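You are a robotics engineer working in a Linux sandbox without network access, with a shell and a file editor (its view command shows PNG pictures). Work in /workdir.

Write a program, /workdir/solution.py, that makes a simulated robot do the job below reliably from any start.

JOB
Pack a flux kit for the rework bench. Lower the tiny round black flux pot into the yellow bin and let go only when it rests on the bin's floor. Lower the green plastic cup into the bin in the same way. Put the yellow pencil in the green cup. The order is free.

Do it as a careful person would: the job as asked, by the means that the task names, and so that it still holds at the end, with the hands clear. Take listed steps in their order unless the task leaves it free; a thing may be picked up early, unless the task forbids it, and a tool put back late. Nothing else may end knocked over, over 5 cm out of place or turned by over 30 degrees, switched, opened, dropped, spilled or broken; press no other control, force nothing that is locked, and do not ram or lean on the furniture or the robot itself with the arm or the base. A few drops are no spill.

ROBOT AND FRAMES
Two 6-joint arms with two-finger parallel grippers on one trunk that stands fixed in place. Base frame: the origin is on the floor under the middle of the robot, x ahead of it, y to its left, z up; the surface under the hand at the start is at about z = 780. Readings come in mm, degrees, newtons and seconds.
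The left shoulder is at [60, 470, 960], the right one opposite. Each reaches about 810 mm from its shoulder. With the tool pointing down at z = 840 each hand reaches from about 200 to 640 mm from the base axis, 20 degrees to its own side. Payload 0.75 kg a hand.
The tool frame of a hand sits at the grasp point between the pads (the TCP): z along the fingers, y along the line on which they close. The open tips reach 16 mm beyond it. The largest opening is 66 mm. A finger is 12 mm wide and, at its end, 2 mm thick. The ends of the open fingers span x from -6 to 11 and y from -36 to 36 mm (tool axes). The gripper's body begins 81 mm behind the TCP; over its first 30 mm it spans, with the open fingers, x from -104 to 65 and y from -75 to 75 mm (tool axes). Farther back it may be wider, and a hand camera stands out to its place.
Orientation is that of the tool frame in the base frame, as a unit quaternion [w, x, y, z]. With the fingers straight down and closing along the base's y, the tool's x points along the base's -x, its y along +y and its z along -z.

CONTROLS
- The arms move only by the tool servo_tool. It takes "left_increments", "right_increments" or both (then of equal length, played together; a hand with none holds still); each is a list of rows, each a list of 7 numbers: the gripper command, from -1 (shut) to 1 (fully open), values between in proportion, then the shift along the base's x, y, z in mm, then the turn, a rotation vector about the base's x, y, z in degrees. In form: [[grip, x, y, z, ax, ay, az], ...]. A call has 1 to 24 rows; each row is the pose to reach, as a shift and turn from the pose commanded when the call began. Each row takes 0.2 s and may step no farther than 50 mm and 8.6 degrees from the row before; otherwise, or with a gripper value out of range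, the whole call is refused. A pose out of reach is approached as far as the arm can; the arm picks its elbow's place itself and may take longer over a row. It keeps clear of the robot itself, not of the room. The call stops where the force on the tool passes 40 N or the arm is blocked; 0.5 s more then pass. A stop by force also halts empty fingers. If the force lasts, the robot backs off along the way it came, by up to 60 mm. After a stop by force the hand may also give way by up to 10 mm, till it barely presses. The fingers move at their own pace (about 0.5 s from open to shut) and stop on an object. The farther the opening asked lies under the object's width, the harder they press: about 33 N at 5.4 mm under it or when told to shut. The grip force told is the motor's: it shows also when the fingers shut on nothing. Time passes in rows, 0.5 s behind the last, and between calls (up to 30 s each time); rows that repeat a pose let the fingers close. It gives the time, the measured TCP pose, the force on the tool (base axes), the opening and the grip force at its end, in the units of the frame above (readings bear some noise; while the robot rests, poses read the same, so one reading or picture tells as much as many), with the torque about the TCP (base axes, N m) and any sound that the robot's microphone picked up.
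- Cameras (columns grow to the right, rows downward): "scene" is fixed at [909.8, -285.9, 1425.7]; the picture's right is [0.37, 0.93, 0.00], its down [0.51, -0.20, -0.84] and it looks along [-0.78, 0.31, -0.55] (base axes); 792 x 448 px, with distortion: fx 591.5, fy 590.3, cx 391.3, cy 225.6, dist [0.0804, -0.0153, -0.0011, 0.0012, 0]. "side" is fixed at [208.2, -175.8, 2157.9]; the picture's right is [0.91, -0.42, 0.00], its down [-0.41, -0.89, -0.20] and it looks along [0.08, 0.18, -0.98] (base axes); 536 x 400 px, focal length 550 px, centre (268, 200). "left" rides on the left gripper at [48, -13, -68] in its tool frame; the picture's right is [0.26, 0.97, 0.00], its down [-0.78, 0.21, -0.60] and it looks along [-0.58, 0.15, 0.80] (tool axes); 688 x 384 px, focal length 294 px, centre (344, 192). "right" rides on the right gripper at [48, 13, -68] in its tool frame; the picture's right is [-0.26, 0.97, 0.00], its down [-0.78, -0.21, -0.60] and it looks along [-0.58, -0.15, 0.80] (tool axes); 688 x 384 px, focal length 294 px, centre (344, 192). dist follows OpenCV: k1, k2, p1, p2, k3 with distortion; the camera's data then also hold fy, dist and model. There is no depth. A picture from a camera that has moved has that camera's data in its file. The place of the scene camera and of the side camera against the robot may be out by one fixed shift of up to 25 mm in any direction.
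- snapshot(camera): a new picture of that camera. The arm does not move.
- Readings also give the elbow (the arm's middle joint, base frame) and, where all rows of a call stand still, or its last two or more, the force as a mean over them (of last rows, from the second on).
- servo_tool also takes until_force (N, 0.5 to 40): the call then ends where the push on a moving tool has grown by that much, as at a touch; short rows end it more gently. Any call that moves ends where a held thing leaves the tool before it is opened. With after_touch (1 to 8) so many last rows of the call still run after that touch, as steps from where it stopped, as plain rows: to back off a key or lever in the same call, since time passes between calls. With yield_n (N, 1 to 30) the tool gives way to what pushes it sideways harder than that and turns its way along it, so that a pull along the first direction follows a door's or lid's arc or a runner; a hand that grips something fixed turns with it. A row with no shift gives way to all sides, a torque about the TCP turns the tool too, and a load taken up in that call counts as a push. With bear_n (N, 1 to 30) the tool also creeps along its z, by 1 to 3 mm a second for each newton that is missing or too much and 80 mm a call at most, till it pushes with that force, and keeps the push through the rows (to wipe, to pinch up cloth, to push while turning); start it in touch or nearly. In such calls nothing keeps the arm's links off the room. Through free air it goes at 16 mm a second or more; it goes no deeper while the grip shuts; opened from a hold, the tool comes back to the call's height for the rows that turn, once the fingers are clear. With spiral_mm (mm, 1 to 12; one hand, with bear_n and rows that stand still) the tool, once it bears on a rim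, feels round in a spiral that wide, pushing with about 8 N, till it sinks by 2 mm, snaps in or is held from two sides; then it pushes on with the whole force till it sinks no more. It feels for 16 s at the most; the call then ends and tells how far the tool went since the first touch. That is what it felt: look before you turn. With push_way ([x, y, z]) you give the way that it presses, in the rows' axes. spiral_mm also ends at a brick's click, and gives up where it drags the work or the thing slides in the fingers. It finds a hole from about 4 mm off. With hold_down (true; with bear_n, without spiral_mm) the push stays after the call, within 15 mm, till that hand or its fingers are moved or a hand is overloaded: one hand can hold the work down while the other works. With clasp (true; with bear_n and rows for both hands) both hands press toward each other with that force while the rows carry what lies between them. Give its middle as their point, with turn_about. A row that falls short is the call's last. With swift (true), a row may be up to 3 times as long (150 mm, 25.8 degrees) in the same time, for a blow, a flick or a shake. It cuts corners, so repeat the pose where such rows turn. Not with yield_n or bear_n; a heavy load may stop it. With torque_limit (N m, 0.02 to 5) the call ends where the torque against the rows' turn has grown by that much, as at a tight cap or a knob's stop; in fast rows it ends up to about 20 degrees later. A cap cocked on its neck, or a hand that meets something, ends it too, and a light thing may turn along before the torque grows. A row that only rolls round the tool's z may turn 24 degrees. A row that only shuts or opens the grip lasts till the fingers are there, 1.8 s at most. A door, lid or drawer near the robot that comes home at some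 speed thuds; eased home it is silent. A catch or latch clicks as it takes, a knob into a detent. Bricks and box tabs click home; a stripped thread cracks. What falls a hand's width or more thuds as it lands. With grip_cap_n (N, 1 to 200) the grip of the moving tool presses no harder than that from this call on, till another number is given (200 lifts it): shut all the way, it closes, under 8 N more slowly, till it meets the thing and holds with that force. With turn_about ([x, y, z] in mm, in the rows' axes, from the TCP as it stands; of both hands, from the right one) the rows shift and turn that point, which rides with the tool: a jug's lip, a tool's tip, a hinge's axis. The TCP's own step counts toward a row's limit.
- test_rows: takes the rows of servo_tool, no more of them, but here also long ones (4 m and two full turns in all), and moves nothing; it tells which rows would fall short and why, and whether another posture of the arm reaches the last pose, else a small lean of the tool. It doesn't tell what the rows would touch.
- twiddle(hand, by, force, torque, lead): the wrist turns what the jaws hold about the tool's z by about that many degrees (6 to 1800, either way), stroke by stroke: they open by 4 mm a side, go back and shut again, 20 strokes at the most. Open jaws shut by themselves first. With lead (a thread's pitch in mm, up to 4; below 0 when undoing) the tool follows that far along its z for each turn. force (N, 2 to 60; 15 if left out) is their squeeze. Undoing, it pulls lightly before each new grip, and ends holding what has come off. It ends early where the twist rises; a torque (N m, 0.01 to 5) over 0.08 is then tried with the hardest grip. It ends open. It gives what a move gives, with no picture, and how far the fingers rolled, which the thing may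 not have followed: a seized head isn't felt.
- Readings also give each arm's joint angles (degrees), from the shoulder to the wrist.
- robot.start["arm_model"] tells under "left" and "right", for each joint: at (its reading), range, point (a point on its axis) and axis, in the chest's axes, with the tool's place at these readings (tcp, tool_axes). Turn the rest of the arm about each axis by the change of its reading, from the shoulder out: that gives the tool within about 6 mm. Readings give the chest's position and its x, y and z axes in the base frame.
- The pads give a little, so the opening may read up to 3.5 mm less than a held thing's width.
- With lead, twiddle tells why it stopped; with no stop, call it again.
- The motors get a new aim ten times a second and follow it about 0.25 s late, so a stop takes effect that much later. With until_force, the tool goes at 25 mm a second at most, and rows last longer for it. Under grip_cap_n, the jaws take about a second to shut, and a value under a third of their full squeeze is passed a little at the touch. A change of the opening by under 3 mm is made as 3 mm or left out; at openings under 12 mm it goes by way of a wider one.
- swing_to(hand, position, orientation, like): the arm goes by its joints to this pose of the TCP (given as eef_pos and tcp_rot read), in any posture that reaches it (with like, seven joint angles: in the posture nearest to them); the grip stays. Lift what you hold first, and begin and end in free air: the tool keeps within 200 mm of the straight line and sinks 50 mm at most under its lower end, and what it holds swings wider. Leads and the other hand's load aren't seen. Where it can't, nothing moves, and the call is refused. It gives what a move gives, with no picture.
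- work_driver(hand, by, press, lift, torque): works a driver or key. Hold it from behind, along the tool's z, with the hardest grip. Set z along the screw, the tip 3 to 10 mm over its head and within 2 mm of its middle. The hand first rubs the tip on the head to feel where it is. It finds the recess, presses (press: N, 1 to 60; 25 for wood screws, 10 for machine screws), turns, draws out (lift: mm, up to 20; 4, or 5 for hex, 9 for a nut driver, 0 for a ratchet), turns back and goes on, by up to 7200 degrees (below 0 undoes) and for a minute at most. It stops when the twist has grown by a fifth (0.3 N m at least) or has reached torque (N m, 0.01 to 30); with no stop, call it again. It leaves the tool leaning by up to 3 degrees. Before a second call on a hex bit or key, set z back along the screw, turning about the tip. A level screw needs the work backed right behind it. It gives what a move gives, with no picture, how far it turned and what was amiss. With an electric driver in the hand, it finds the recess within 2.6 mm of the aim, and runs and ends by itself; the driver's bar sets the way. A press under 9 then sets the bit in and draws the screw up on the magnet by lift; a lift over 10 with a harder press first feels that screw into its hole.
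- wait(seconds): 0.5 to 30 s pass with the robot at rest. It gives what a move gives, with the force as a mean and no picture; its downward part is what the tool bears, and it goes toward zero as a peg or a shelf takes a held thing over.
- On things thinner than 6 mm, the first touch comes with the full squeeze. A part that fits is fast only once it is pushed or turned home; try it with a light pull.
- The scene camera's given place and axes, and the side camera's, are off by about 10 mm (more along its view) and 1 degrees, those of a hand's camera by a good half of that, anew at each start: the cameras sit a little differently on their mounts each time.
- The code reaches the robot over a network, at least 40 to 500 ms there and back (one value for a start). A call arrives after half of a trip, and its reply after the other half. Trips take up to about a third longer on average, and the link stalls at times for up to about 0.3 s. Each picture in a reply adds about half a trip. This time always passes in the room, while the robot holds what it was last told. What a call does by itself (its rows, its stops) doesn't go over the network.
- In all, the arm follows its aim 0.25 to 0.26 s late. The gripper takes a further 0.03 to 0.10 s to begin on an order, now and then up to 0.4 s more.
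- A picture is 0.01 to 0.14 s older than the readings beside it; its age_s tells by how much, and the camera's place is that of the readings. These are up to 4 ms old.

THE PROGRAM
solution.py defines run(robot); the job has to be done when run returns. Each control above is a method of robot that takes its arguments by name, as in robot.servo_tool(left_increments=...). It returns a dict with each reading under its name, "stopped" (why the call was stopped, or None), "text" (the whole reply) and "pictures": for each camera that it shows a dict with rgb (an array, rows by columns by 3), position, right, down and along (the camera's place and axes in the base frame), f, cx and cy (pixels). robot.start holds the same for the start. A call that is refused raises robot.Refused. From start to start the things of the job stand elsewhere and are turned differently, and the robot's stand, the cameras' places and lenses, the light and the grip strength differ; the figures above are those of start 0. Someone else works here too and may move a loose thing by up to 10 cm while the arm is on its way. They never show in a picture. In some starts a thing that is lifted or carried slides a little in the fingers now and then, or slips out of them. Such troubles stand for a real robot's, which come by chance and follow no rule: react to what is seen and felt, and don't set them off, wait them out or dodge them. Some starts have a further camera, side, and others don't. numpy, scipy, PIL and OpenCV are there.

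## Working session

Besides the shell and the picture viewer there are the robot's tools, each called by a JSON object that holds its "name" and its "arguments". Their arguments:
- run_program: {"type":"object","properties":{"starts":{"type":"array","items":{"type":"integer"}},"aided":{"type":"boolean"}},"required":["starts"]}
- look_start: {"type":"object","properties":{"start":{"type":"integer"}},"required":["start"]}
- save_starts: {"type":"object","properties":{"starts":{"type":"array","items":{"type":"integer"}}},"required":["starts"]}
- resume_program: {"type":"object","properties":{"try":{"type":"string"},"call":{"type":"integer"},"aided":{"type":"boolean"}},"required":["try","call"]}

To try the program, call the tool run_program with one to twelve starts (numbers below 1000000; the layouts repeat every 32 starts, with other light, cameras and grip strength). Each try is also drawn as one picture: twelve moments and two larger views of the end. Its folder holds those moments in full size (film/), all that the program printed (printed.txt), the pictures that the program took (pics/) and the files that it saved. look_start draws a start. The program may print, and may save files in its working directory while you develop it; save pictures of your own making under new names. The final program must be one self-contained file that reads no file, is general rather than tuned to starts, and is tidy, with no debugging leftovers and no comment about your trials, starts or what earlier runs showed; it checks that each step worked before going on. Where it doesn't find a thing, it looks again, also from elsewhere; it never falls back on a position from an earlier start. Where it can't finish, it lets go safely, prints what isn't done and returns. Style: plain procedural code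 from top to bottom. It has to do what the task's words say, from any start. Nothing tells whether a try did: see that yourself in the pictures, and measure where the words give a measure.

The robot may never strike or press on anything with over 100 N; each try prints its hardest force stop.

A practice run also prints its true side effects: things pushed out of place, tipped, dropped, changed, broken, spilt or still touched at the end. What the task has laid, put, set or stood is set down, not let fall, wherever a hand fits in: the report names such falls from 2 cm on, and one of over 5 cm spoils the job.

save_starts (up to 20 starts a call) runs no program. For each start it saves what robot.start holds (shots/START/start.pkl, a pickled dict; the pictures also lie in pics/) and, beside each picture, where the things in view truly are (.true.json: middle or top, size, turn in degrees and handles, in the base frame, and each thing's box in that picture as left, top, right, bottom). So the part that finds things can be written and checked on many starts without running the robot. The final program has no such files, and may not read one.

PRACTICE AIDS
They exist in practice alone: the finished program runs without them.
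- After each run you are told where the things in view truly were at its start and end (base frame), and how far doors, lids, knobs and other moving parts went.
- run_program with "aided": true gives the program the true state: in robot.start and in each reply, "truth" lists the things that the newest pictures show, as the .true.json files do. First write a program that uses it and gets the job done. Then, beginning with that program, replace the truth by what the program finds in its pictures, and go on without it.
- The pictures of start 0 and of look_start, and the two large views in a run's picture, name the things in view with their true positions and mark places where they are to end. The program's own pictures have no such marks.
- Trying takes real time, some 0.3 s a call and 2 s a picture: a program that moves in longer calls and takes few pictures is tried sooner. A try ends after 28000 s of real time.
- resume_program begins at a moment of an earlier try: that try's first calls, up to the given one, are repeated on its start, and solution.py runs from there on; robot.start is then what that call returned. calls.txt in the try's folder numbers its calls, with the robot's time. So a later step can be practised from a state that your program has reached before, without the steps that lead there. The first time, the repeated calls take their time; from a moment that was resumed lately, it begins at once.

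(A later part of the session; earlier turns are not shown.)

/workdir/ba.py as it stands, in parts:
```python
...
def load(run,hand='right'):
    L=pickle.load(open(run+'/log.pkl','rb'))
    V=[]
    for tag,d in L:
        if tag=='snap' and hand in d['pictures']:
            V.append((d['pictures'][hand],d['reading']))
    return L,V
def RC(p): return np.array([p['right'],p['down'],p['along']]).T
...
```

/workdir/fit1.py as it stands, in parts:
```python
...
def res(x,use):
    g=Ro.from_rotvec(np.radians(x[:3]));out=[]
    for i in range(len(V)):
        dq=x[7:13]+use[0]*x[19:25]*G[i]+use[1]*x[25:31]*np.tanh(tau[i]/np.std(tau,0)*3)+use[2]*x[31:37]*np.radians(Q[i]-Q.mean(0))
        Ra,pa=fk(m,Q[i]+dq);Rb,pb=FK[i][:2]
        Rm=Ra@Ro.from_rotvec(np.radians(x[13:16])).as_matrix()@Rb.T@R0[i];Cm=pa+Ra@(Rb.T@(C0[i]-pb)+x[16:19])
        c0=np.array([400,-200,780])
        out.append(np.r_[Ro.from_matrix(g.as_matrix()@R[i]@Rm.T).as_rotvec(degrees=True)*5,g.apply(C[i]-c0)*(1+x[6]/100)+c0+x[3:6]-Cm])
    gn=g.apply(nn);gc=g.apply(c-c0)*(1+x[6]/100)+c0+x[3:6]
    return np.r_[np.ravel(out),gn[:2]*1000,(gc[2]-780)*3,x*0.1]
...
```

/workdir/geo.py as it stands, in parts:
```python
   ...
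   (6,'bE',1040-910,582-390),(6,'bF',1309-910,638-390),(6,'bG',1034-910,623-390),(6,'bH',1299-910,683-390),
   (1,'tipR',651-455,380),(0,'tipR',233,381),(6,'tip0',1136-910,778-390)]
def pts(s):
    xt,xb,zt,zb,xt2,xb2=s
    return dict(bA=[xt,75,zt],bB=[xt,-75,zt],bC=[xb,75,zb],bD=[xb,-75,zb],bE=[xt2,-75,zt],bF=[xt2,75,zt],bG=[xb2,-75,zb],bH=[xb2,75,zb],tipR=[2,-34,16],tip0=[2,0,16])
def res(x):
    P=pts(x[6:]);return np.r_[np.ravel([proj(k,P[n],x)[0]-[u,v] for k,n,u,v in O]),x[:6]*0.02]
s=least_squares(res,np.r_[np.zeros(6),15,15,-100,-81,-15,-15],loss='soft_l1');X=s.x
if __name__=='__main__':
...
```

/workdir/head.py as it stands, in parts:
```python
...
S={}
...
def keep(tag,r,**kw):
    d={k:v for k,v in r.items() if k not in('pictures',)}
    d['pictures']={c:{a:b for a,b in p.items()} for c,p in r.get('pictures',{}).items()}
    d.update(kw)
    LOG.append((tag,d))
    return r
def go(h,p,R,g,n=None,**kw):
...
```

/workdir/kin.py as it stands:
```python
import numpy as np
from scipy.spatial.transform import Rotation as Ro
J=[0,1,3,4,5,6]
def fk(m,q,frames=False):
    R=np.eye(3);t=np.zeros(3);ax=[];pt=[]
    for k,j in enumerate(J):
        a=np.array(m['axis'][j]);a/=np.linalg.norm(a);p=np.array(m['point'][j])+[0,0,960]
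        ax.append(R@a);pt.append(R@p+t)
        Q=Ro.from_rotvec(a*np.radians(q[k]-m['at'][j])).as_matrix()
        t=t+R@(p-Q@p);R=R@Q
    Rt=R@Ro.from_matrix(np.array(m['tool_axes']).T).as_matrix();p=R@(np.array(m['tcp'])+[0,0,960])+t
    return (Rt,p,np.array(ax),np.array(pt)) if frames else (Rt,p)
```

View /workdir/v/a.png

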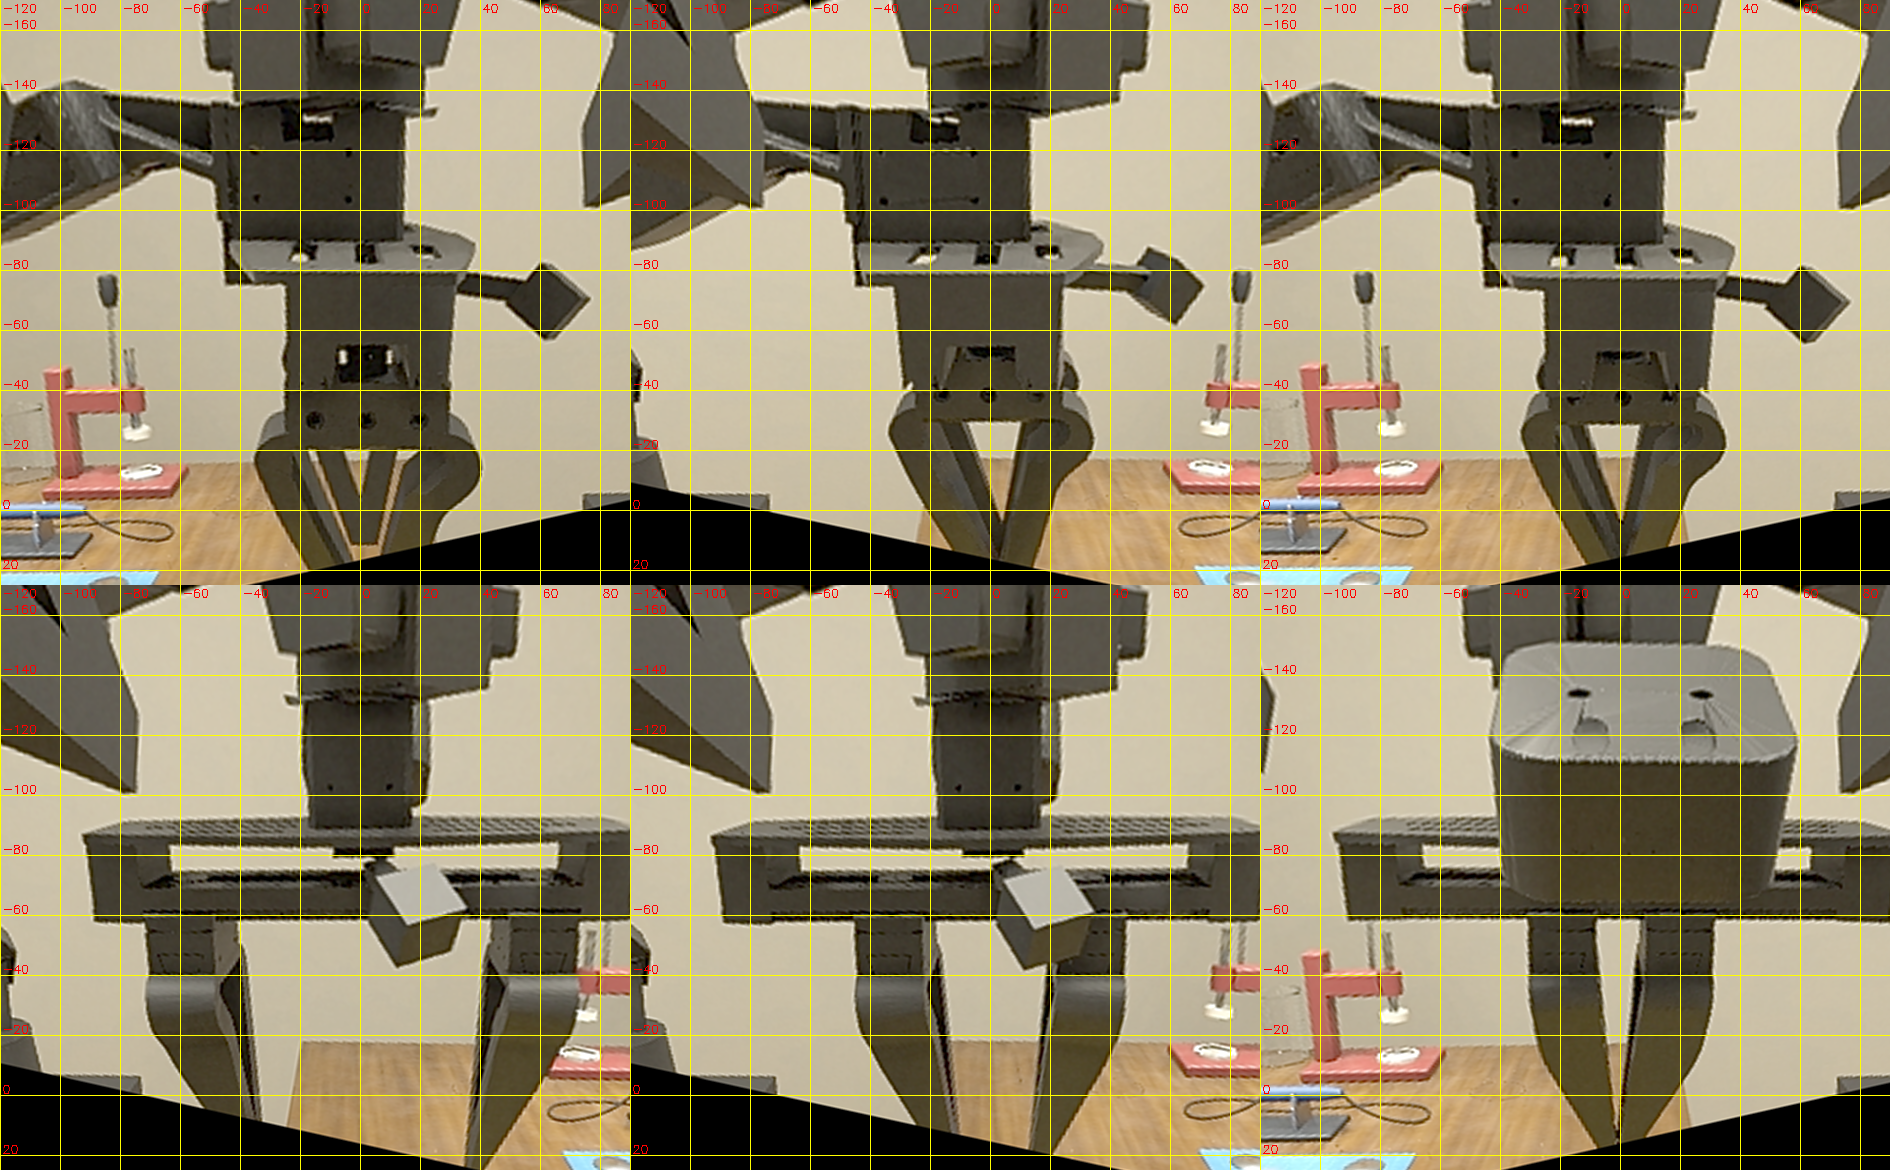

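```bash
cd /workdir; python3 - <<'E'
s=open('geo.py').read()
s=s.replace("(1,'tipR',651-455,380),","(0,'bF',219,229),(0,'bA',301,242),(0,'bH',213,281),(0,'bC',293,293),(5,'bB',675-455,620-390),(5,'bE',752-455,633-390),(5,'bD',667-455,672-390),(5,'bG',745-455,684-390),(0,'cube',347,265),(5,'cube',626-455,612-390),(10,'cube',1133-910,1037-780),(8,'cube',310,1056-780),(1,'tipR',651-455,380),")
s=s.replace("xt,xb,zt,zb,xt2,xb2=s","xt,xb,zt,zb,xt2,xb2,c1,c2,c3=s").replace("tip0=[2,0,16]","tip0=[2,0,16],cube=[c1,c2,c3]").replace("x[:6]*0.02","x[:3]*0.3,x[3:6]*0.1").replace("-15,-15]","-15,-15,52,13,-75]")
open('geo.py','w').write(s)
E
python3 geo.py
```

```text
[  6.1  -2.3  -3.3   9.   -6.9   3.3  16.4  16.3 -95.2 -72.2 -17.9 -16.4
  52.6  14.  -79.9] [-6.   3.8  2.3 -1.3  0.4 -0.8  0.7 -0.6 -1.1  4.   0.8  0.4 -0.3 -0.5
  0.4  0.1  0.8  1.4 -9.7 -2.3  0.2 -0.3 -4.9 -2.3  2.4  2.2 -1.   2.
  0.6  0.6  1.3 -0.8  0.4 -3.9 -0.4  0.1 -0.9 -0.  -2.5  5.6  1.  -3.6
  5.6 -0.2 -1.  -0.1 -0.4  4.7  0.6  0.8  2.7  0.9  0.3 -2.7  0.4  0.3
 -1.1 -0.9 -1.9 -3.5 -1.4 18.7  1.8 -0.7 -1.   0.9 -0.7  0.3]
```

View /workdir/v/a.png

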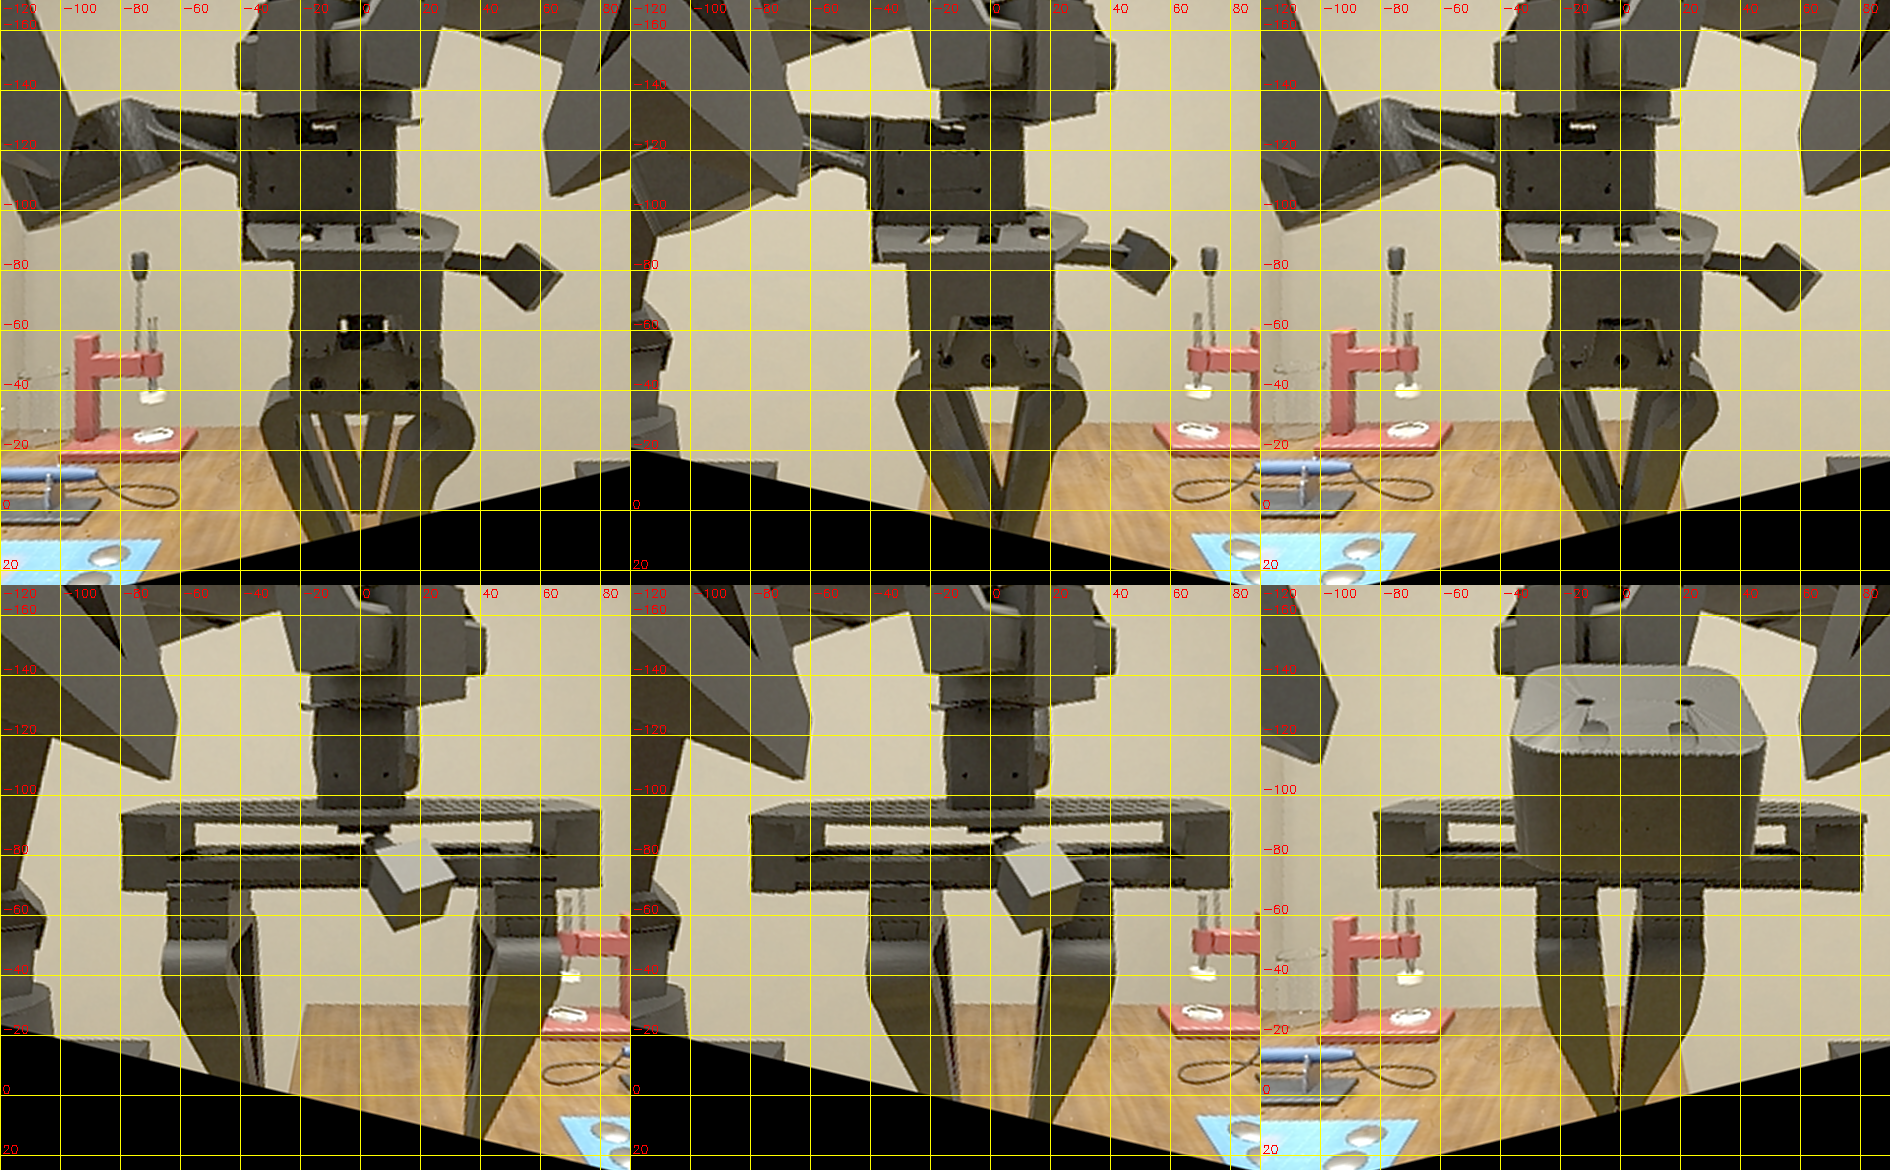

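```bash
cd /workdir; cat > lag.py <<'E'
from ba import *
from kin import *
np.set_printoptions(precision=2,suppress=True,linewidth=200)
def ik(m,R,p,q):
    q=q.copy()
    for _ in range(30):
        Rt,t,ax,pt=fk(m,q,True)
        e=np.r_[p-t,Ro.from_matrix(R@Rt.T).as_rotvec()*200]
        Jm=np.c_[np.cross(ax,t-pt),ax*200].T
        q+=np.degrees(np.linalg.solve(Jm.T@Jm+1*np.eye(6),Jm.T@e))
    return q
L,V=load(sys.argv[1]);st=L[0][1];m=st['arm_model']['right']
q=st['right_tcp_rot'];R=Ro.from_quat(q[1:]+q[:1]);p=np.array(st['right_eef_pos']);qp=np.array(st['right_joint angles'])[J]
k=0
for tag,d in L:
    if tag=='go' and d['hand']=='right':
        r=np.array(d['rows'][-1]);p=p+r[1:4];R=Ro.from_rotvec(r[4:],degrees=True)*R
        qm=np.array(d['right_joint angles'])[J];qc=ik(m,R.as_matrix(),p,qm)
        f=fk(m,qm,True);tau=np.cross(f[2],f[1]-f[3])@np.array(d['right_contact_force'])/1000+f[2]@d['right_ft_torque']
        print(k,'dq',(qm-qp).round(1),'lag',qm-qc,'tau',tau,'dp',(d['right_eef_pos']-p).round(1));qp=qm;k+=1
        if k>int(sys.argv[2]):break
E
python3 lag.py runs/003_start0 24; python3 lag.py runs/004_start4 8
```

```text
0 dq [ -9.1   8.  -17.1   6.5  16.6  -6.4] lag [ 11.47 -41.16  72.42  95.37 -50.58 130.87] tau [1.12 2.64 5.   0.14 4.7  0.08] dp [-61.5  53.  -15.5]
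1 dq [  2.9 -30.2  50.7 -13.7 -17.8 -29.7] lag [ 11.21  -8.42  13.48   5.39 -15.79  14.93] tau [ 0.56 -0.01 -4.66  0.01 -3.04 -0.01] dp [-58.6  54.9 -22.8]
2 dq [ 0.9 -1.6  0.8 -1.2 -0.5  0.1] lag [ 11.65  -8.38  13.68   4.83 -15.62  14.96] tau [ 0.22  0.21 -4.12 -0.17 -2.98 -0.07] dp [-59.1  54.3 -24.1]
3 dq [ -7.1 -25.3  32.1   0.8 -17.2 -32.6] lag [10.77 -8.6   9.23  9.17 -8.68 12.14] tau [ 0.79  0.04 -3.88  0.18 -2.16  0.05] dp [-61.4  50.3 -16.5]
4 dq [-31.8  44.7 -65.6  12.4  32.8 -58.2] lag [  2.06 -23.18  44.15  21.26 -18.4   18.56] tau [ 0.49  1.97  5.46 -0.11  3.9   0.07] dp [-61.5  52.8 -15.4]
5 dq [ 0.   0.4 -0.3 -1.3  0.3 -1.2] lag [   1.74    7.33  -17.22 2172.77   11.79 2166.17] tau [-0.17  1.83  5.26 -0.19  3.78  0.04] dp [-59.9  51.4 -15.4]
6 dq [ 33.   -2.2  25.3 -24.4 -23.9   2.1] lag [ 4.1  -0.12 -2.06 16.04  4.34  5.4 ] tau [ 0.46 -2.14 -1.81 -0.21 -0.01 -0.04] dp [-62.2  51.2 -13.9]
7 dq [-54.9 -31.1  32.8  37.6  -6.9 -38.5] lag [ 1.3  -5.08 11.03 11.27  4.06  1.36] tau [-1.04  0.29 -4.32  0.11 -3.26 -0.01] dp [-58.   51.3 -21.2]
8 dq [-0.8 -1.2  0.   1.   1.1 -0.4] lag [ 1.15 -5.1  11.03 11.27  4.63  1.6 ] tau [-0.14  0.85 -1.93  0.24 -2.15  0.05] dp [-59.2  50.7 -21.4]
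9 dq [24.5 -1.3 -2.5 -7.3 -2.9 59.5] lag [  3.31 -12.08  16.49  13.98  -9.32   5.19] tau [ 0.19  1.1   4.83 -0.42  2.15 -0.04] dp [-64.2  49.5 -15. ]
10 dq [  6.4  26.3 -23.   -5.8   9.9  33.9] lag [  4.65 -18.32  29.48  11.52 -22.33   9.84] tau [ 0.04  1.39  4.8  -0.14  2.55 -0.05] dp [-63.2  48.2 -15.3]
11 dq [ 0.2  0.3 -0.4  0.   0.3  0.2] lag [  4.75 -17.84  28.85  11.25 -21.94   9.85] tau [ 0.03  1.2   5.37 -0.13  3.04 -0.03] dp [-61.7  48.3 -15.6]
12 dq [-2.8 -4.3  2.8  8.9  5.6 28.9] lag [  7.56 -18.36  29.42   3.94 -25.32   8.11] tau [-0.81  0.22 -4.8   0.14 -3.82 -0.02] dp [-57.8  52.9 -24.5]
13 dq [ 14.7  31.  -48.5   0.4  12.4  48.7] lag [ 4809.93 -8184.66  4568.65 -2773.28 -5510.34 -2279.04] tau [ 0.85  2.42  4.93 -0.26  4.6   0.04] dp [-61.7  49.  -14.8]
14 dq [ 0.   3.5 -4.3  1.1  1.9  0.7] lag [  10.44  -31.14   56.75  700.06 -396.51  -10.39] tau [1.05 1.09 2.88 0.04 3.27 0.03] dp [-63.   50.3 -14.8]
15 dq [  5.4 -40.   59.4 -16.7 -39.9  41.4] lag [ 18.34  -4.63   9.89 -16.73  -8.79  20.27] tau [-0.12 -0.69 -5.25 -0.03 -3.34  0.02] dp [-57.   53.8 -25.3]
16 dq [ -9.6   1.2  -8.7  22.3  16.4 -50.3] lag [ 12.63 -17.33  24.99  -8.3  -24.14   7.34] tau [ 1.49  1.23  5.11 -0.48  2.96  0.01] dp [-62.7  50.7 -16.3]
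17 dq [ 0.1  1.7 -0.8 -0.6  0.2 -0.7] lag [ 12.1  -17.65  25.84  -7.65 -24.33   7.01] tau [ 0.57  1.05  4.75 -0.55  2.79  0.07] dp [-62.9  49.2 -15.6]
18 dq [ 20.7 -36.1  47.6 -27.4 -29.4 -11.2] lag [ 21.93 -10.03  12.52  -7.36 -14.21  24.95] tau [-0.17 -0.36 -4.29 -0.39 -2.25  0.01] dp [-60.6  52.  -15.7]
19 dq [  3.8  19.5 -20.3  -3.4  20.8 -12.5] lag [ 14.38  -9.57  12.16   1.5  -14.15  15.78] tau [-0.48  0.99  4.27  0.32  1.87  0.01] dp [-63.   48.9 -14.6]
20 dq [ 0.   1.8 -1.6 -0.1  1.3  0. ] lag [ 14.07  -9.35  11.97   1.78 -14.04  15.61] tau [-1.01  0.7   4.73  0.07  2.26  0.05] dp [-63.3  49.2 -15.4]
21 dq [-23.2  30.2 -43.3   9.5  20.9 -58.1] lag [  4.72 -25.9   47.02  19.19 -28.19  19.71] tau [0.1  1.51 5.24 0.07 3.4  0.06] dp [-66.9  49.4 -19. ]
22 dq [ -0.3 -41.2  36.7  -6.1 -10.5 -31.3] lag [ 6.36 -5.09  6.15 14.61  0.06  9.86] tau [ 0.78  0.01 -3.91  0.26 -2.12  0.01] dp [-59.1  55.6 -20.4]
23 dq [-0.1 -2.6  1.7 -0.5 -0.5 -0.3] lag [ 6.22 -5.13  5.53 14.64  0.57  9.28] tau [ 0.64  0.2  -4.11  0.11 -2.3  -0.03] dp [-58.4  54.8 -18.8]
24 dq [  4.4  30.8 -12.8  -4.6  -7.  -20.8] lag [ 4.17 -1.57  2.61 14.82  4.42  5.52] tau [-1.16  1.06  4.96  0.13  3.27  0.03] dp [-64.8  47.8 -18. ]
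0 dq [ -9.9  13.5  -4.1   0.  -10.1  -9.6] lag [ 0.05 -1.2   1.43  0.06 -0.15  0.19] tau [0.41 2.13 6.01 0.06 4.55 0.04] dp [-4.  -3.4  2.8]
1 dq [-0.1  1.2 -1.3  0.1 -0.1 -0.2] lag [-0.1  -1.12  1.51  0.38 -0.78  0.06] tau [ 0.95  2.56  6.49  0.26  4.44 -0.  ] dp [-2.5 -2.3  1.9]
2 dq [ 0.1  0.1 -0.4 -0.5  0.4  0. ] lag [-0.08 -1.08  1.35  0.12 -0.65 -0.01] tau [ 0.02  2.67  6.34  0.14  4.22 -0.06] dp [-1.5 -2.6  2.7]
3 dq [ -0.1   0.2  -0.3   0.9   0.4 -44.8] lag [-0.24 -0.59  0.4   0.93  0.31  0.13] tau [0.18 2.14 6.05 0.   4.28 0.02] dp [-2.6 -1.8  2.3]
4 dq [ 0.   0.1  0.  -0.1  0.  -0.3] lag [-0.32 -0.2  -0.01  1.4   0.78 -0.01] tau [0.22 0.16 2.58 0.2  2.48 0.03] dp [-3.2 -1.1  1.8]
5 dq [ -0.3   0.    0.6   0.1  -0.9 -45.2] lag [-0.42  0.91 -1.18  1.29  1.77 -0.21] tau [-0.04 -2.04 -3.17 -0.09 -1.61  0.03] dp [-1.5 -0.8 -1.6]
6 dq [ 0.1  0.   0.  -0.5  0.  -0.1] lag [-0.68  1.28 -1.14  1.38  1.42 -0.66] tau [-0.24 -1.92 -4.43  0.02 -3.   -0.02] dp [ 0.3 -0.6 -5.1]
7 dq [ 0.3  0.   0.  -0.4  0.7  0.2] lag [-0.58  1.66 -1.12  1.11  1.8  -0.81] tau [-0.15  1.93  1.68  0.04  0.32 -0.04] dp [-0.1 -1.5 -8.5]
8 dq [ 0.   0.   0.   0.2 -0.2  0.3] lag [-0.55  2.   -1.05  1.16  1.89 -0.81] tau [ 0.24  1.74  0.72 -0.02 -0.22  0.  ] dp [ -0.6  -1.3 -11.6]
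```

```bash
cd /workdir; cat head.py > solution.py; cat >> solution.py <<'E'
def step(h,d,g=1,n=1,**kw):
    rows=[[float(x) for x in [g,*(np.array(d)*k/n),0,0,0]] for k in range(1,n+1)]
    r=S['robot'].servo_tool(**{h+'_increments':rows},**kw)
    S['r']=keep('go',r,hand=h,rows=rows); return r
def main(robot):
    for _ in range(2): go('right',[420,-280,900],D,-0.5)
    for _ in range(4): step('right',[0,0,0],-0.5)
    for ax in (2,0,1):
        for s in [2]*6+[-2]*10+[2]*4:
            d=[0,0,0];d[ax]=s;step('right',d,-0.5)
    step('right',[0,0,-70],-0.5,4)
    for _ in range(22): step('right',[0,0,-2.5],-0.5)
    step('right',[0,0,50],-0.5,3)
    step('right',[0,0,-70],-0.5,10,until_force=3)
    step('right',[0,0,0],-0.5,2)
    step('right',[0,0,50],-0.5,3)
    step('right',[0,0,-20],-0.5,3)
    step('right',[0,0,-50],-0.5,10,until_force=3)
    step('right',[0,0,0],-0.5,2)
    step('right',[0,0,50],-0.5,3)
E
cat > show.py <<'E'
from ba import *
from kin import *
np.set_printoptions(precision=1,suppress=True,linewidth=200)
L,V=load(sys.argv[1]);st=L[0][1];h='right';m=st['arm_model'][h];prev=st
for k,(tag,d) in enumerate(L):
    if tag=='go' and d['hand']==h:
        qm=np.array(d[h+'_joint angles'])[J];f=fk(m,qm,True)
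        if int(sys.argv[2])<=k<=int(sys.argv[3]): print(k,np.array(d['rows'][-1][1:4]),np.array(d[h+'_eef_pos']),'fk',f[1],'F',np.array(d[h+'_contact_force']),(d['stopped'] or '')[:70])
E
```

```text
(no output)
```

{"name": "run_program", "arguments": {"starts": [0]}}

```text
start 0: the program ran to its end; ended at 118 s after 97 calls; force stops 1, the hardest at 44 N; side effects: none; picture: runs/005_start0/film.png
truly, at the start (base frame, mm): flux pot middle [332.0, -262.0, 789.0], turned -106.0 degrees; parts bin middle [364.0, -55.0, 843.0], turned 159.0 degrees; plastic cup middle [385.0, 213.0, 833.0], turned 149.0 degrees; pencil middle [253.0, 332.0, 784.0], turned -85.0 degrees; test jig power switch middle [545.0, 441.0, 827.0], slid to 0.0 (shut 0.0, open 12.0); test jig erase button middle [584.0, 391.0, 821.0], slid to -0.0 (shut 0.0, open 2.0); test jig test button middle [584.0, 435.0, 821.0], slid to -0.0 (shut 0.0, open 2.0); build list middle [560.0, 43.0, 780.0], its own corners [[518.0, 155.0, 780.0], [489.0, -53.0, 780.0], [603.0, -69.0, 780.0], [632.0, 139.0, 780.0]], 100% lying open; glue box middle [320.0, -368.0, 789.0], turned -90.0 degrees; test jig flash button middle [584.0, 479.0, 821.0], slid to -0.0 (shut 0.0, open 2.0); wristwatch middle [671.0, 148.0, 802.0], turned -90.0 degrees; test jig middle [615.0, 435.0, 809.0], turned -90.0 degrees
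truly, at the end (base frame, mm): flux pot middle [332.0, -262.0, 789.0], turned -106.0 degrees; parts bin middle [364.0, -55.0, 843.0], turned 159.0 degrees; plastic cup middle [385.0, 213.0, 833.0], turned 149.0 degrees; pencil middle [253.0, 332.0, 784.0], turned -85.0 degrees; glue box middle [320.0, -368.0, 789.0], turned -90.0 degrees; circuit board middle [540.0, -350.0, 790.0], turned -90.0 degrees; open watch head middle [540.0, -350.0, 789.0], turned -90.0 degrees; antistatic brush middle [569.0, -275.0, 786.0], turned 0.0 degrees; circuit board middle [535.0, -405.0, 790.0], turned -55.0 degrees; open watch head middle [535.0, -405.0, 789.0], turned -90.0 degrees; case back middle [530.0, -470.0, 785.0], turned -90.0 degrees; soldering mat middle [585.0, -425.0, 782.0], turned -90.0 degrees; circuit board middle [625.0, -370.0, 787.0], turned -90.0 degrees; smudged case back middle [530.0, -518.0, 785.0], turned -90.0 degrees; circuit board middle [630.0, -430.0, 787.0], turned -70.0 degrees; solder reel middle [718.0, -354.0, 793.0], turned -90.0 degrees
truly, parts that move: test jig power switch slides from 0 (shut) to 12 (open) mm: 0 at the start, 0 to 0 on the way, 0 at the end; test jig erase button slides from 0 (shut) to 2 (open) mm: -0 at the start, -0 to -0 on the way, -0 at the end; test jig test button slides from 0 (shut) to 2 (open) mm: -0 at the start, -0 to -0 on the way, -0 at the end; test jig flash button slides from 0 (shut) to 2 (open) mm: -0 at the start, -0 to -0 on the way, -0 at the end
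```

```bash
cd /workdir; python3 show.py runs/005_start0 1 46 | cut -c1-130;  python3 show.py runs/005_start0 66 100 | cut -c1-190
```

```text
1 [ 134.7 -227.6 -190.6] [ 419.6 -282.   908.5] fk [ 419.4 -282.   908.8] F [1.4 1.8 6. ] 
2 [ 0.4  2.  -8.5] [ 420.6 -282.5  900.6] fk [ 420.2 -282.7  900.6] F [2.2 0.  6.4] 
3 [0. 0. 0.] [ 420.2 -282.3  900.1] fk [ 420.2 -281.9  900.6] F [ 1.7 -1.4  7.2] 
4 [0. 0. 0.] [ 420.  -282.4  899.9] fk [ 419.6 -282.2  899.4] F [ 1.1 -0.7  6.7] 
5 [0. 0. 0.] [ 419.8 -282.4  899.6] fk [ 419.6 -282.2  899.4] F [ 0.3 -0.2  5.2] 
6 [0. 0. 0.] [ 419.5 -282.2  899.3] fk [ 419.6 -282.2  899.4] F [-0.4  0.   4.8] 
7 [0. 0. 2.] [ 418.3 -281.8  899.1] fk [ 418.6 -281.9  899.4] F [-8.5 -6.2 -0.5] 
8 [0. 0. 2.] [ 417.8 -282.   899.1] fk [ 418.  -282.2  899.4] F [-7.3 -4.1 -2. ] 
9 [0. 0. 2.] [ 417.1 -282.4  899.9] fk [ 417.2 -282.6  900.3] F [-10.5  -6.6  -2.3] 
10 [0. 0. 2.] [ 416.7 -282.5  901.1] fk [ 416.6 -282.2  900.6] F [-9.4 -5.4 -3.1] 
11 [0. 0. 2.] [ 416.2 -282.6  901.5] fk [ 416.2 -282.4  901.1] F [-9.2 -5.1 -4.9] 
12 [0. 0. 2.] [ 415.6 -282.9  901.7] fk [ 415.7 -282.6  901.5] F [-6.4 -5.4 -6.1] 
13 [ 0.  0. -2.] [ 415.8 -282.7  902. ] fk [ 415.5 -282.7  902.2] F [-3.2 -2.1 -0.9] 
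14 [ 0.  0. -2.] [ 416.5 -282.3  902. ] fk [ 416.1 -282.4  902.2] F [-1.7 -1.   0.7] 
15 [ 0.  0. -2.] [ 417.6 -281.7  902. ] fk [ 417.6 -281.6  902.7] F [-1.  -1.5  1.8] 
16 [ 0.  0. -2.] [ 418.6 -281.1  902. ] fk [ 418.3 -281.3  902.2] F [3.7 1.3 3.8] 
17 [ 0.  0. -2.] [ 419.3 -280.6  901.3] fk [ 418.6 -280.3  901. ] F [4.6 1.5 5.3] 
18 [ 0.  0. -2.] [ 419.5 -280.3  900.9] fk [ 419.2 -280.   901. ] F [ 1.1 -1.6  5.8] 
19 [ 0.  0. -2.] [ 419.5 -280.3  899.7] fk [ 419.2 -280.   899.6] F [2.1 0.2 6.4] 
20 [ 0.  0. -2.] [ 419.6 -279.9  897.5] fk [ 419.6 -280.2  897.7] F [1.6 0.  7.1] 
21 [ 0.  0. -2.] [ 419.9 -279.5  895.6] fk [ 420.3 -279.8  896.3] F [3.1 0.9 7.2] 
22 [ 0.  0. -2.] [ 420.  -279.8  893. ] fk [ 420.2 -279.8  893.2] F [2.9 1.3 5.5] 
23 [0. 0. 2.] [ 419.1 -279.9  891.9] fk [ 419.5 -280.2  892.3] F [-1.3 -0.7  2.3] 
24 [0. 0. 2.] [ 417.9 -280.4  891.8] fk [ 417.4 -280.5  891.9] F [-3.1 -1.9  0.8] 
25 [0. 0. 2.] [ 416.7 -281.2  891.8] fk [ 417.  -280.7  892.3] F [-3.4 -2.7 -1.8] 
26 [0. 0. 2.] [ 415.9 -281.6  891.9] fk [ 415.8 -281.4  892.3] F [-6.1 -3.5 -3.8] 
27 [2. 0. 0.] [ 417.  -280.9  893.6] fk [ 416.7 -280.9  893.7] F [-11.5  -5.5  -2.8] 
28 [2. 0. 0.] [ 418.3 -280.9  895. ] fk [ 418.  -281.   895.1] F [-11.2  -4.9  -3.1] 
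29 [2. 0. 0.] [ 420.3 -281.   896.6] fk [ 420.  -280.7  896.3] F [-13.3  -5.3  -1.9] 
30 [2. 0. 0.] [ 423.  -280.7  897.8] fk [ 423.3 -280.6  898.3] F [-14.2  -6.7  -1.2] 
31 [2. 0. 0.] [ 425.4 -279.7  897.3] fk [ 425.1 -279.7  897.1] F [-14.4  -6.6  -2.1] 
32 [2. 0. 0.] [ 426.7 -280.3  897.1] fk [ 426.8 -280.4  897.1] F [-15.   -6.6  -1.1] 
33 [-2.  0.  0.] [ 426.9 -280.3  897.2] fk [ 426.8 -280.4  897.1] F [-8.2 -4.4 -1.1] 
34 [-2.  0.  0.] [ 426.9 -280.2  897.1] fk [ 426.8 -280.4  897.1] F [3.7 0.8 2.7] 
35 [-2.  0.  0.] [ 424.6 -281.1  895.6] fk [ 424.9 -280.6  895.7] F [9.5 2.4 0.6] 
36 [-2.  0.  0.] [ 422.2 -281.3  893.3] fk [ 422.  -281.3  893.4] F [11.4  4.3  0.3] 
37 [-2.  0.  0.] [ 419.2 -281.   891. ] fk [ 419.4 -281.1  891.1] F [13.   5.6 -0.7] 
38 [-2.  0.  0.] [ 417.  -281.2  889.1] fk [ 417.  -281.5  888.8] F [15.   6.6 -1.3] 
39 [-2.  0.  0.] [ 415.7 -281.6  887.5] fk [ 415.3 -281.6  887.6] F [15.4  7.1 -1. ] 
40 [-2.  0.  0.] [ 412.9 -282.4  885.9] fk [ 412.9 -282.1  885.6] F [16.2  7.3 -1.8] 
41 [-2.  0.  0.] [ 410.9 -282.9  885.5] fk [ 411.2 -283.   885.5] F [16.8  7.6 -2.7] 
42 [-2.  0.  0.] [ 409.7 -283.   886.4] fk [ 409.6 -283.1  886.2] F [16.1  6.4 -3.6] 
43 [2. 0. 0.] [ 409.5 -283.1  886.4] fk [ 409.6 -283.1  886.2] F [ 9.8  5.  -3.5] 
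44 [2. 0. 0.] [ 409.6 -283.   886.7] fk [ 409.7 -283.   886.9] F [-1.  -0.2 -5.8] 
45 [2. 0. 0.] [ 411.1 -282.2  888. ] fk [ 411.3 -282.2  888.2] F [-5.4 -1.6 -6.1] 
46 [2. 0. 0.] [ 413.8 -281.5  890.9] fk [ 414.2 -281.4  891. ] F [-7.6 -4.1 -4.4] 
66 [0. 2. 0.] [ 415.7 -282.7  891.7] fk [ 415.6 -283.1  891.9] F [-7.5 -4.5 -4.9] 
67 [  0.   0. -70.] [ 419.7 -280.5  831.7] fk [ 419.7 -280.2  831.8] F [3.2 1.3 6.4] 
68 [ 0.   0.  -2.5] [ 420.1 -280.6  828.8] fk [ 419.5 -280.3  828.6] F [2.4 0.6 6.8] 
69 [ 0.   0.  -2.5] [ 419.1 -280.8  826.1] fk [ 419.4 -280.4  826.6] F [2.7 1.5 6.1] 
70 [ 0.   0.  -2.5] [ 419.3 -280.7  823.1] fk [ 419.2 -280.5  823.4] F [2.6 1.3 5.3] 
71 [ 0.   0.  -2.5] [ 418.8 -281.   821.2] fk [ 418.8 -280.7  821.1] F [2.8 1.5 5.3] 
72 [ 0.   0.  -2.5] [ 419.  -281.   818.1] fk [ 418.5 -280.9  817.9] F [0.2 0.7 6.3] 
73 [ 0.   0.  -2.5] [ 419.1 -280.9  816.1] fk [ 418.7 -280.8  816.1] F [2.3 0.8 6.5] 
74 [ 0.   0.  -2.5] [ 418.9 -280.8  814.3] fk [ 418.6 -280.8  814.3] F [3.5 0.5 5.6] 
75 [ 0.   0.  -2.5] [ 418.7 -280.8  811.8] fk [ 419.1 -280.6  812.2] F [2.4 0.6 6. ] 
76 [ 0.   0.  -2.5] [ 418.8 -280.7  808.1] fk [ 418.3 -281.   807.8] F [2.9 0.8 6.3] 
77 [ 0.   0.  -2.5] [ 418.6 -280.9  805.1] fk [ 418.6 -280.9  805. ] F [ 0.8 -0.1  6.1] 
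78 [ 0.   0.  -2.5] [ 418.8 -280.7  802.8] fk [ 419.  -280.6  803.2] F [3.1 1.4 6.1] 
79 [ 0.   0.  -2.5] [ 418.4 -280.8  801.2] fk [ 418.5 -280.9  801.4] F [2.  1.9 5.3] 
80 [ 0.   0.  -2.5] [ 418.1 -281.1  798.8] fk [ 417.8 -281.3  798.5] F [2.7 1.9 6.5] 
81 [ 0.   0.  -2.5] [ 417.6 -281.5  795.5] fk [ 417.7 -281.3  795.7] F [-1.7 -0.8  8.1] 
82 [ 0.   0.  -2.5] [ 417.7 -281.4  795.4] fk [ 417.7 -281.3  795.7] F [-4.  -2.2 11.1] 
83 [ 0.   0.  -2.5] [ 417.8 -281.3  795.3] fk [ 418.  -281.2  795.7] F [-4.4 -2.4 16.6] 
84 [ 0.   0.  -2.5] [ 417.9 -281.2  795.2] fk [ 418.3 -281.   795.7] F [-8.  -3.9 24.6] 
85 [ 0.   0.  -2.5] [ 418.  -281.1  795.2] fk [ 418.  -281.2  795.3] F [-5.  -3.5 27.2] 
86 [ 0.   0.  -2.5] [ 418.3 -280.9  795.2] fk [ 418.3 -281.   795.3] F [-8.1 -4.  31.9] 
87 [ 0.   0.  -2.5] [ 417.9 -281.2  795.5] fk [ 417.8 -281.5  795.3] F [-0.4 -0.5  6.3] stopped in row 1 (right hand): the force on the tool passed its limit 
88 [ 0.   0.  -2.5] [ 417.9 -281.3  795.5] fk [ 417.6 -281.1  795.3] F [-0.6  0.5  5.7] 
89 [ 0.   0.  -2.5] [ 418.1 -281.1  795.5] fk [ 418.3 -281.1  796. ] F [-2.3 -0.6 11.6] 
90 [ 0.  0. 50.] [ 414.8 -282.6  828.6] fk [ 415.1 -282.6  828.9] F [-1.1 -1.  -8.7] 
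91 [  0.   0. -70.] [ 416.1 -282.   829.5] fk [ 415.7 -282.3  828.9] F [-0.2  0.3 -1. ] stopped in row 2 (right hand): the force on the tool changed by as muc
92 [0. 0. 0.] [ 416.  -282.1  829.4] fk [ 415.7 -282.3  828.9] F [0.3 0.1 0.4] 
93 [ 0.  0. 50.] [ 411.9 -283.9  868.1] fk [ 412.1 -283.7  868.4] F [ 0.2  0.3 -9.1] 
94 [  0.   0. -20.] [ 417.8 -280.9  864.9] fk [ 417.8 -280.7  865.1] F [3.7 1.6 5.9] 
95 [  0.   0. -50.] [ 418.1 -281.3  817.2] fk [ 418.2 -281.3  816.9] F [3.  0.9 5.5] 
96 [0. 0. 0.] [ 417.7 -281.4  815.9] fk [ 418.  -281.5  816.2] F [0.4 0.7 4.7] 
97 [ 0.  0. 50.] [ 411.8 -283.7  848.7] fk [ 412.1 -283.7  848.9] F [-0.4  0.4 -8.4] 
```

```bash
cd /workdir; sed -e 's/Rm=Ra@Ro.from_rotvec(np.radians(x\[13:16\])).as_matrix()@Rb.T@R0\[i\];Cm=pa+Ra@(Rb.T@(C0\[i\]-pb)+x\[16:19\])/Rm=Ra@Ro.from_rotvec(np.radians(x[13:16])).as_matrix()@MR;Cm=pa+Ra@(MC+x[16:19])/' -e 's/^def res/MR=Ro.from_matrix([f[0].T@r for f,r in zip(FK,R0)]).mean().as_matrix();MC=np.mean([f[0].T@(c_-f[1]) for f,c_ in zip(FK,C0)],0);print(MR.T.round(4).tolist(),MC)\ndef res/' -e 's/for use in .*/for use in ([0,0,0],):/' fit1.py > fit2.py; python3 fit2.py runs/003_start0; python3 fit2.py runs/003_start3
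python3 - <<'E'
from ba import *
from kin import *
np.set_printoptions(precision=2,suppress=True,linewidth=200)
L,V=load('runs/003_start3');m=L[0][1]['arm_model']['right']
for p,rd in V[:12]:
    R,t=fk(m,np.array(rd['right_joint angles'])[J]);print(R.T@(p['position']-t),Ro.from_matrix(R.T@RC(p)).as_rotvec(degrees=True),p['age_s'])
E
```

```text
fk vs reading [0.16 0.24 0.26]
cam in tool [0.62 0.79 0.49]
[[-0.2562, 0.9666, -0.0003], [-0.7754, -0.2057, -0.597], [-0.5771, -0.1527, 0.8023]] [ 46.93  12.32 -67.53]
[0, 0, 0] rms rot [0.11 0.11 0.12] pos [0.68 0.54 0.58]
  glob [ 1.4   1.33 -4.09 -3.61 -1.75 -0.88  2.21] off [-3.05 -0.13  0.08  4.47  0.51  2.73] mount [ 0.12  0.02  0.08  5.77  4.91 -5.52] 
  sag [0. 0. 0. 0. 0. 0.] back [0. 0. 0. 0. 0. 0.] scale [0. 0. 0. 0. 0. 0.]
[ 0.    5.7   3.55  0.01 -0.07  0.  ] [0.   1.84 0.21 0.14 0.13 0.  ] [0.66 1.2  4.41 0.23 2.99 0.04]
fk vs reading [0.21 0.17 0.29]
cam in tool [0.99 0.71 0.52]
[[-0.2559, 0.9667, 0.0007], [-0.7757, -0.2049, -0.5969], [-0.5769, -0.1533, 0.8023]] [ 47.96  11.89 -67.19]
[0, 0, 0] rms rot [0.17 0.12 0.1 ] pos [0.6  0.7  1.18]
  glob [ 0.83 -0.4  -0.68 10.39  8.37  2.98 -0.56] off [-0.35  0.06 -0.12 -0.   -2.59  0.83] mount [-0.42  0.28  0.2  -3.53 -0.08 -1.43] 
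  sag [0. 0. 0. 0. 0. 0.] back [0. 0. 0. 0. 0. 0.] scale [0. 0. 0. 0. 0. 0.]
[ 0.    5.7   3.56  0.   -0.08  0.  ] [0.   1.84 0.2  0.14 0.13 0.  ] [0.66 1.46 4.48 0.21 2.85 0.05]
[ 46.92  11.57 -66.95] [-25.58 -33.43 100.78] 0.142
[ 48.42  11.68 -66.86] [-25.62 -33.39 100.75] 0.116
[ 49.98  11.76 -67.17] [-25.79 -33.52 100.65] 0.115
[ 48.8   12.35 -67.37] [-25.59 -33.42 100.8 ] 0.136
[ 48.04  13.09 -66.53] [-25.4  -33.24 100.8 ] 0.133
[ 48.74  13.01 -67.68] [-25.7  -33.31 100.84] 0.133
[ 48.37  12.43 -67.77] [-25.47 -33.41 100.77] 0.111
[ 48.25  11.33 -67.31] [-25.66 -33.46 100.8 ] 0.136
[ 47.66  10.98 -67.49] [-25.61 -33.52 100.89] 0.14
[ 47.28  11.27 -67.76] [-25.69 -33.37 100.78] 0.122
[ 46.58  11.07 -66.72] [-26.09 -33.66 100.73] 0.122
[ 46.43  10.93 -67.25] [-25.53 -33.67 100.76] 0.136
```

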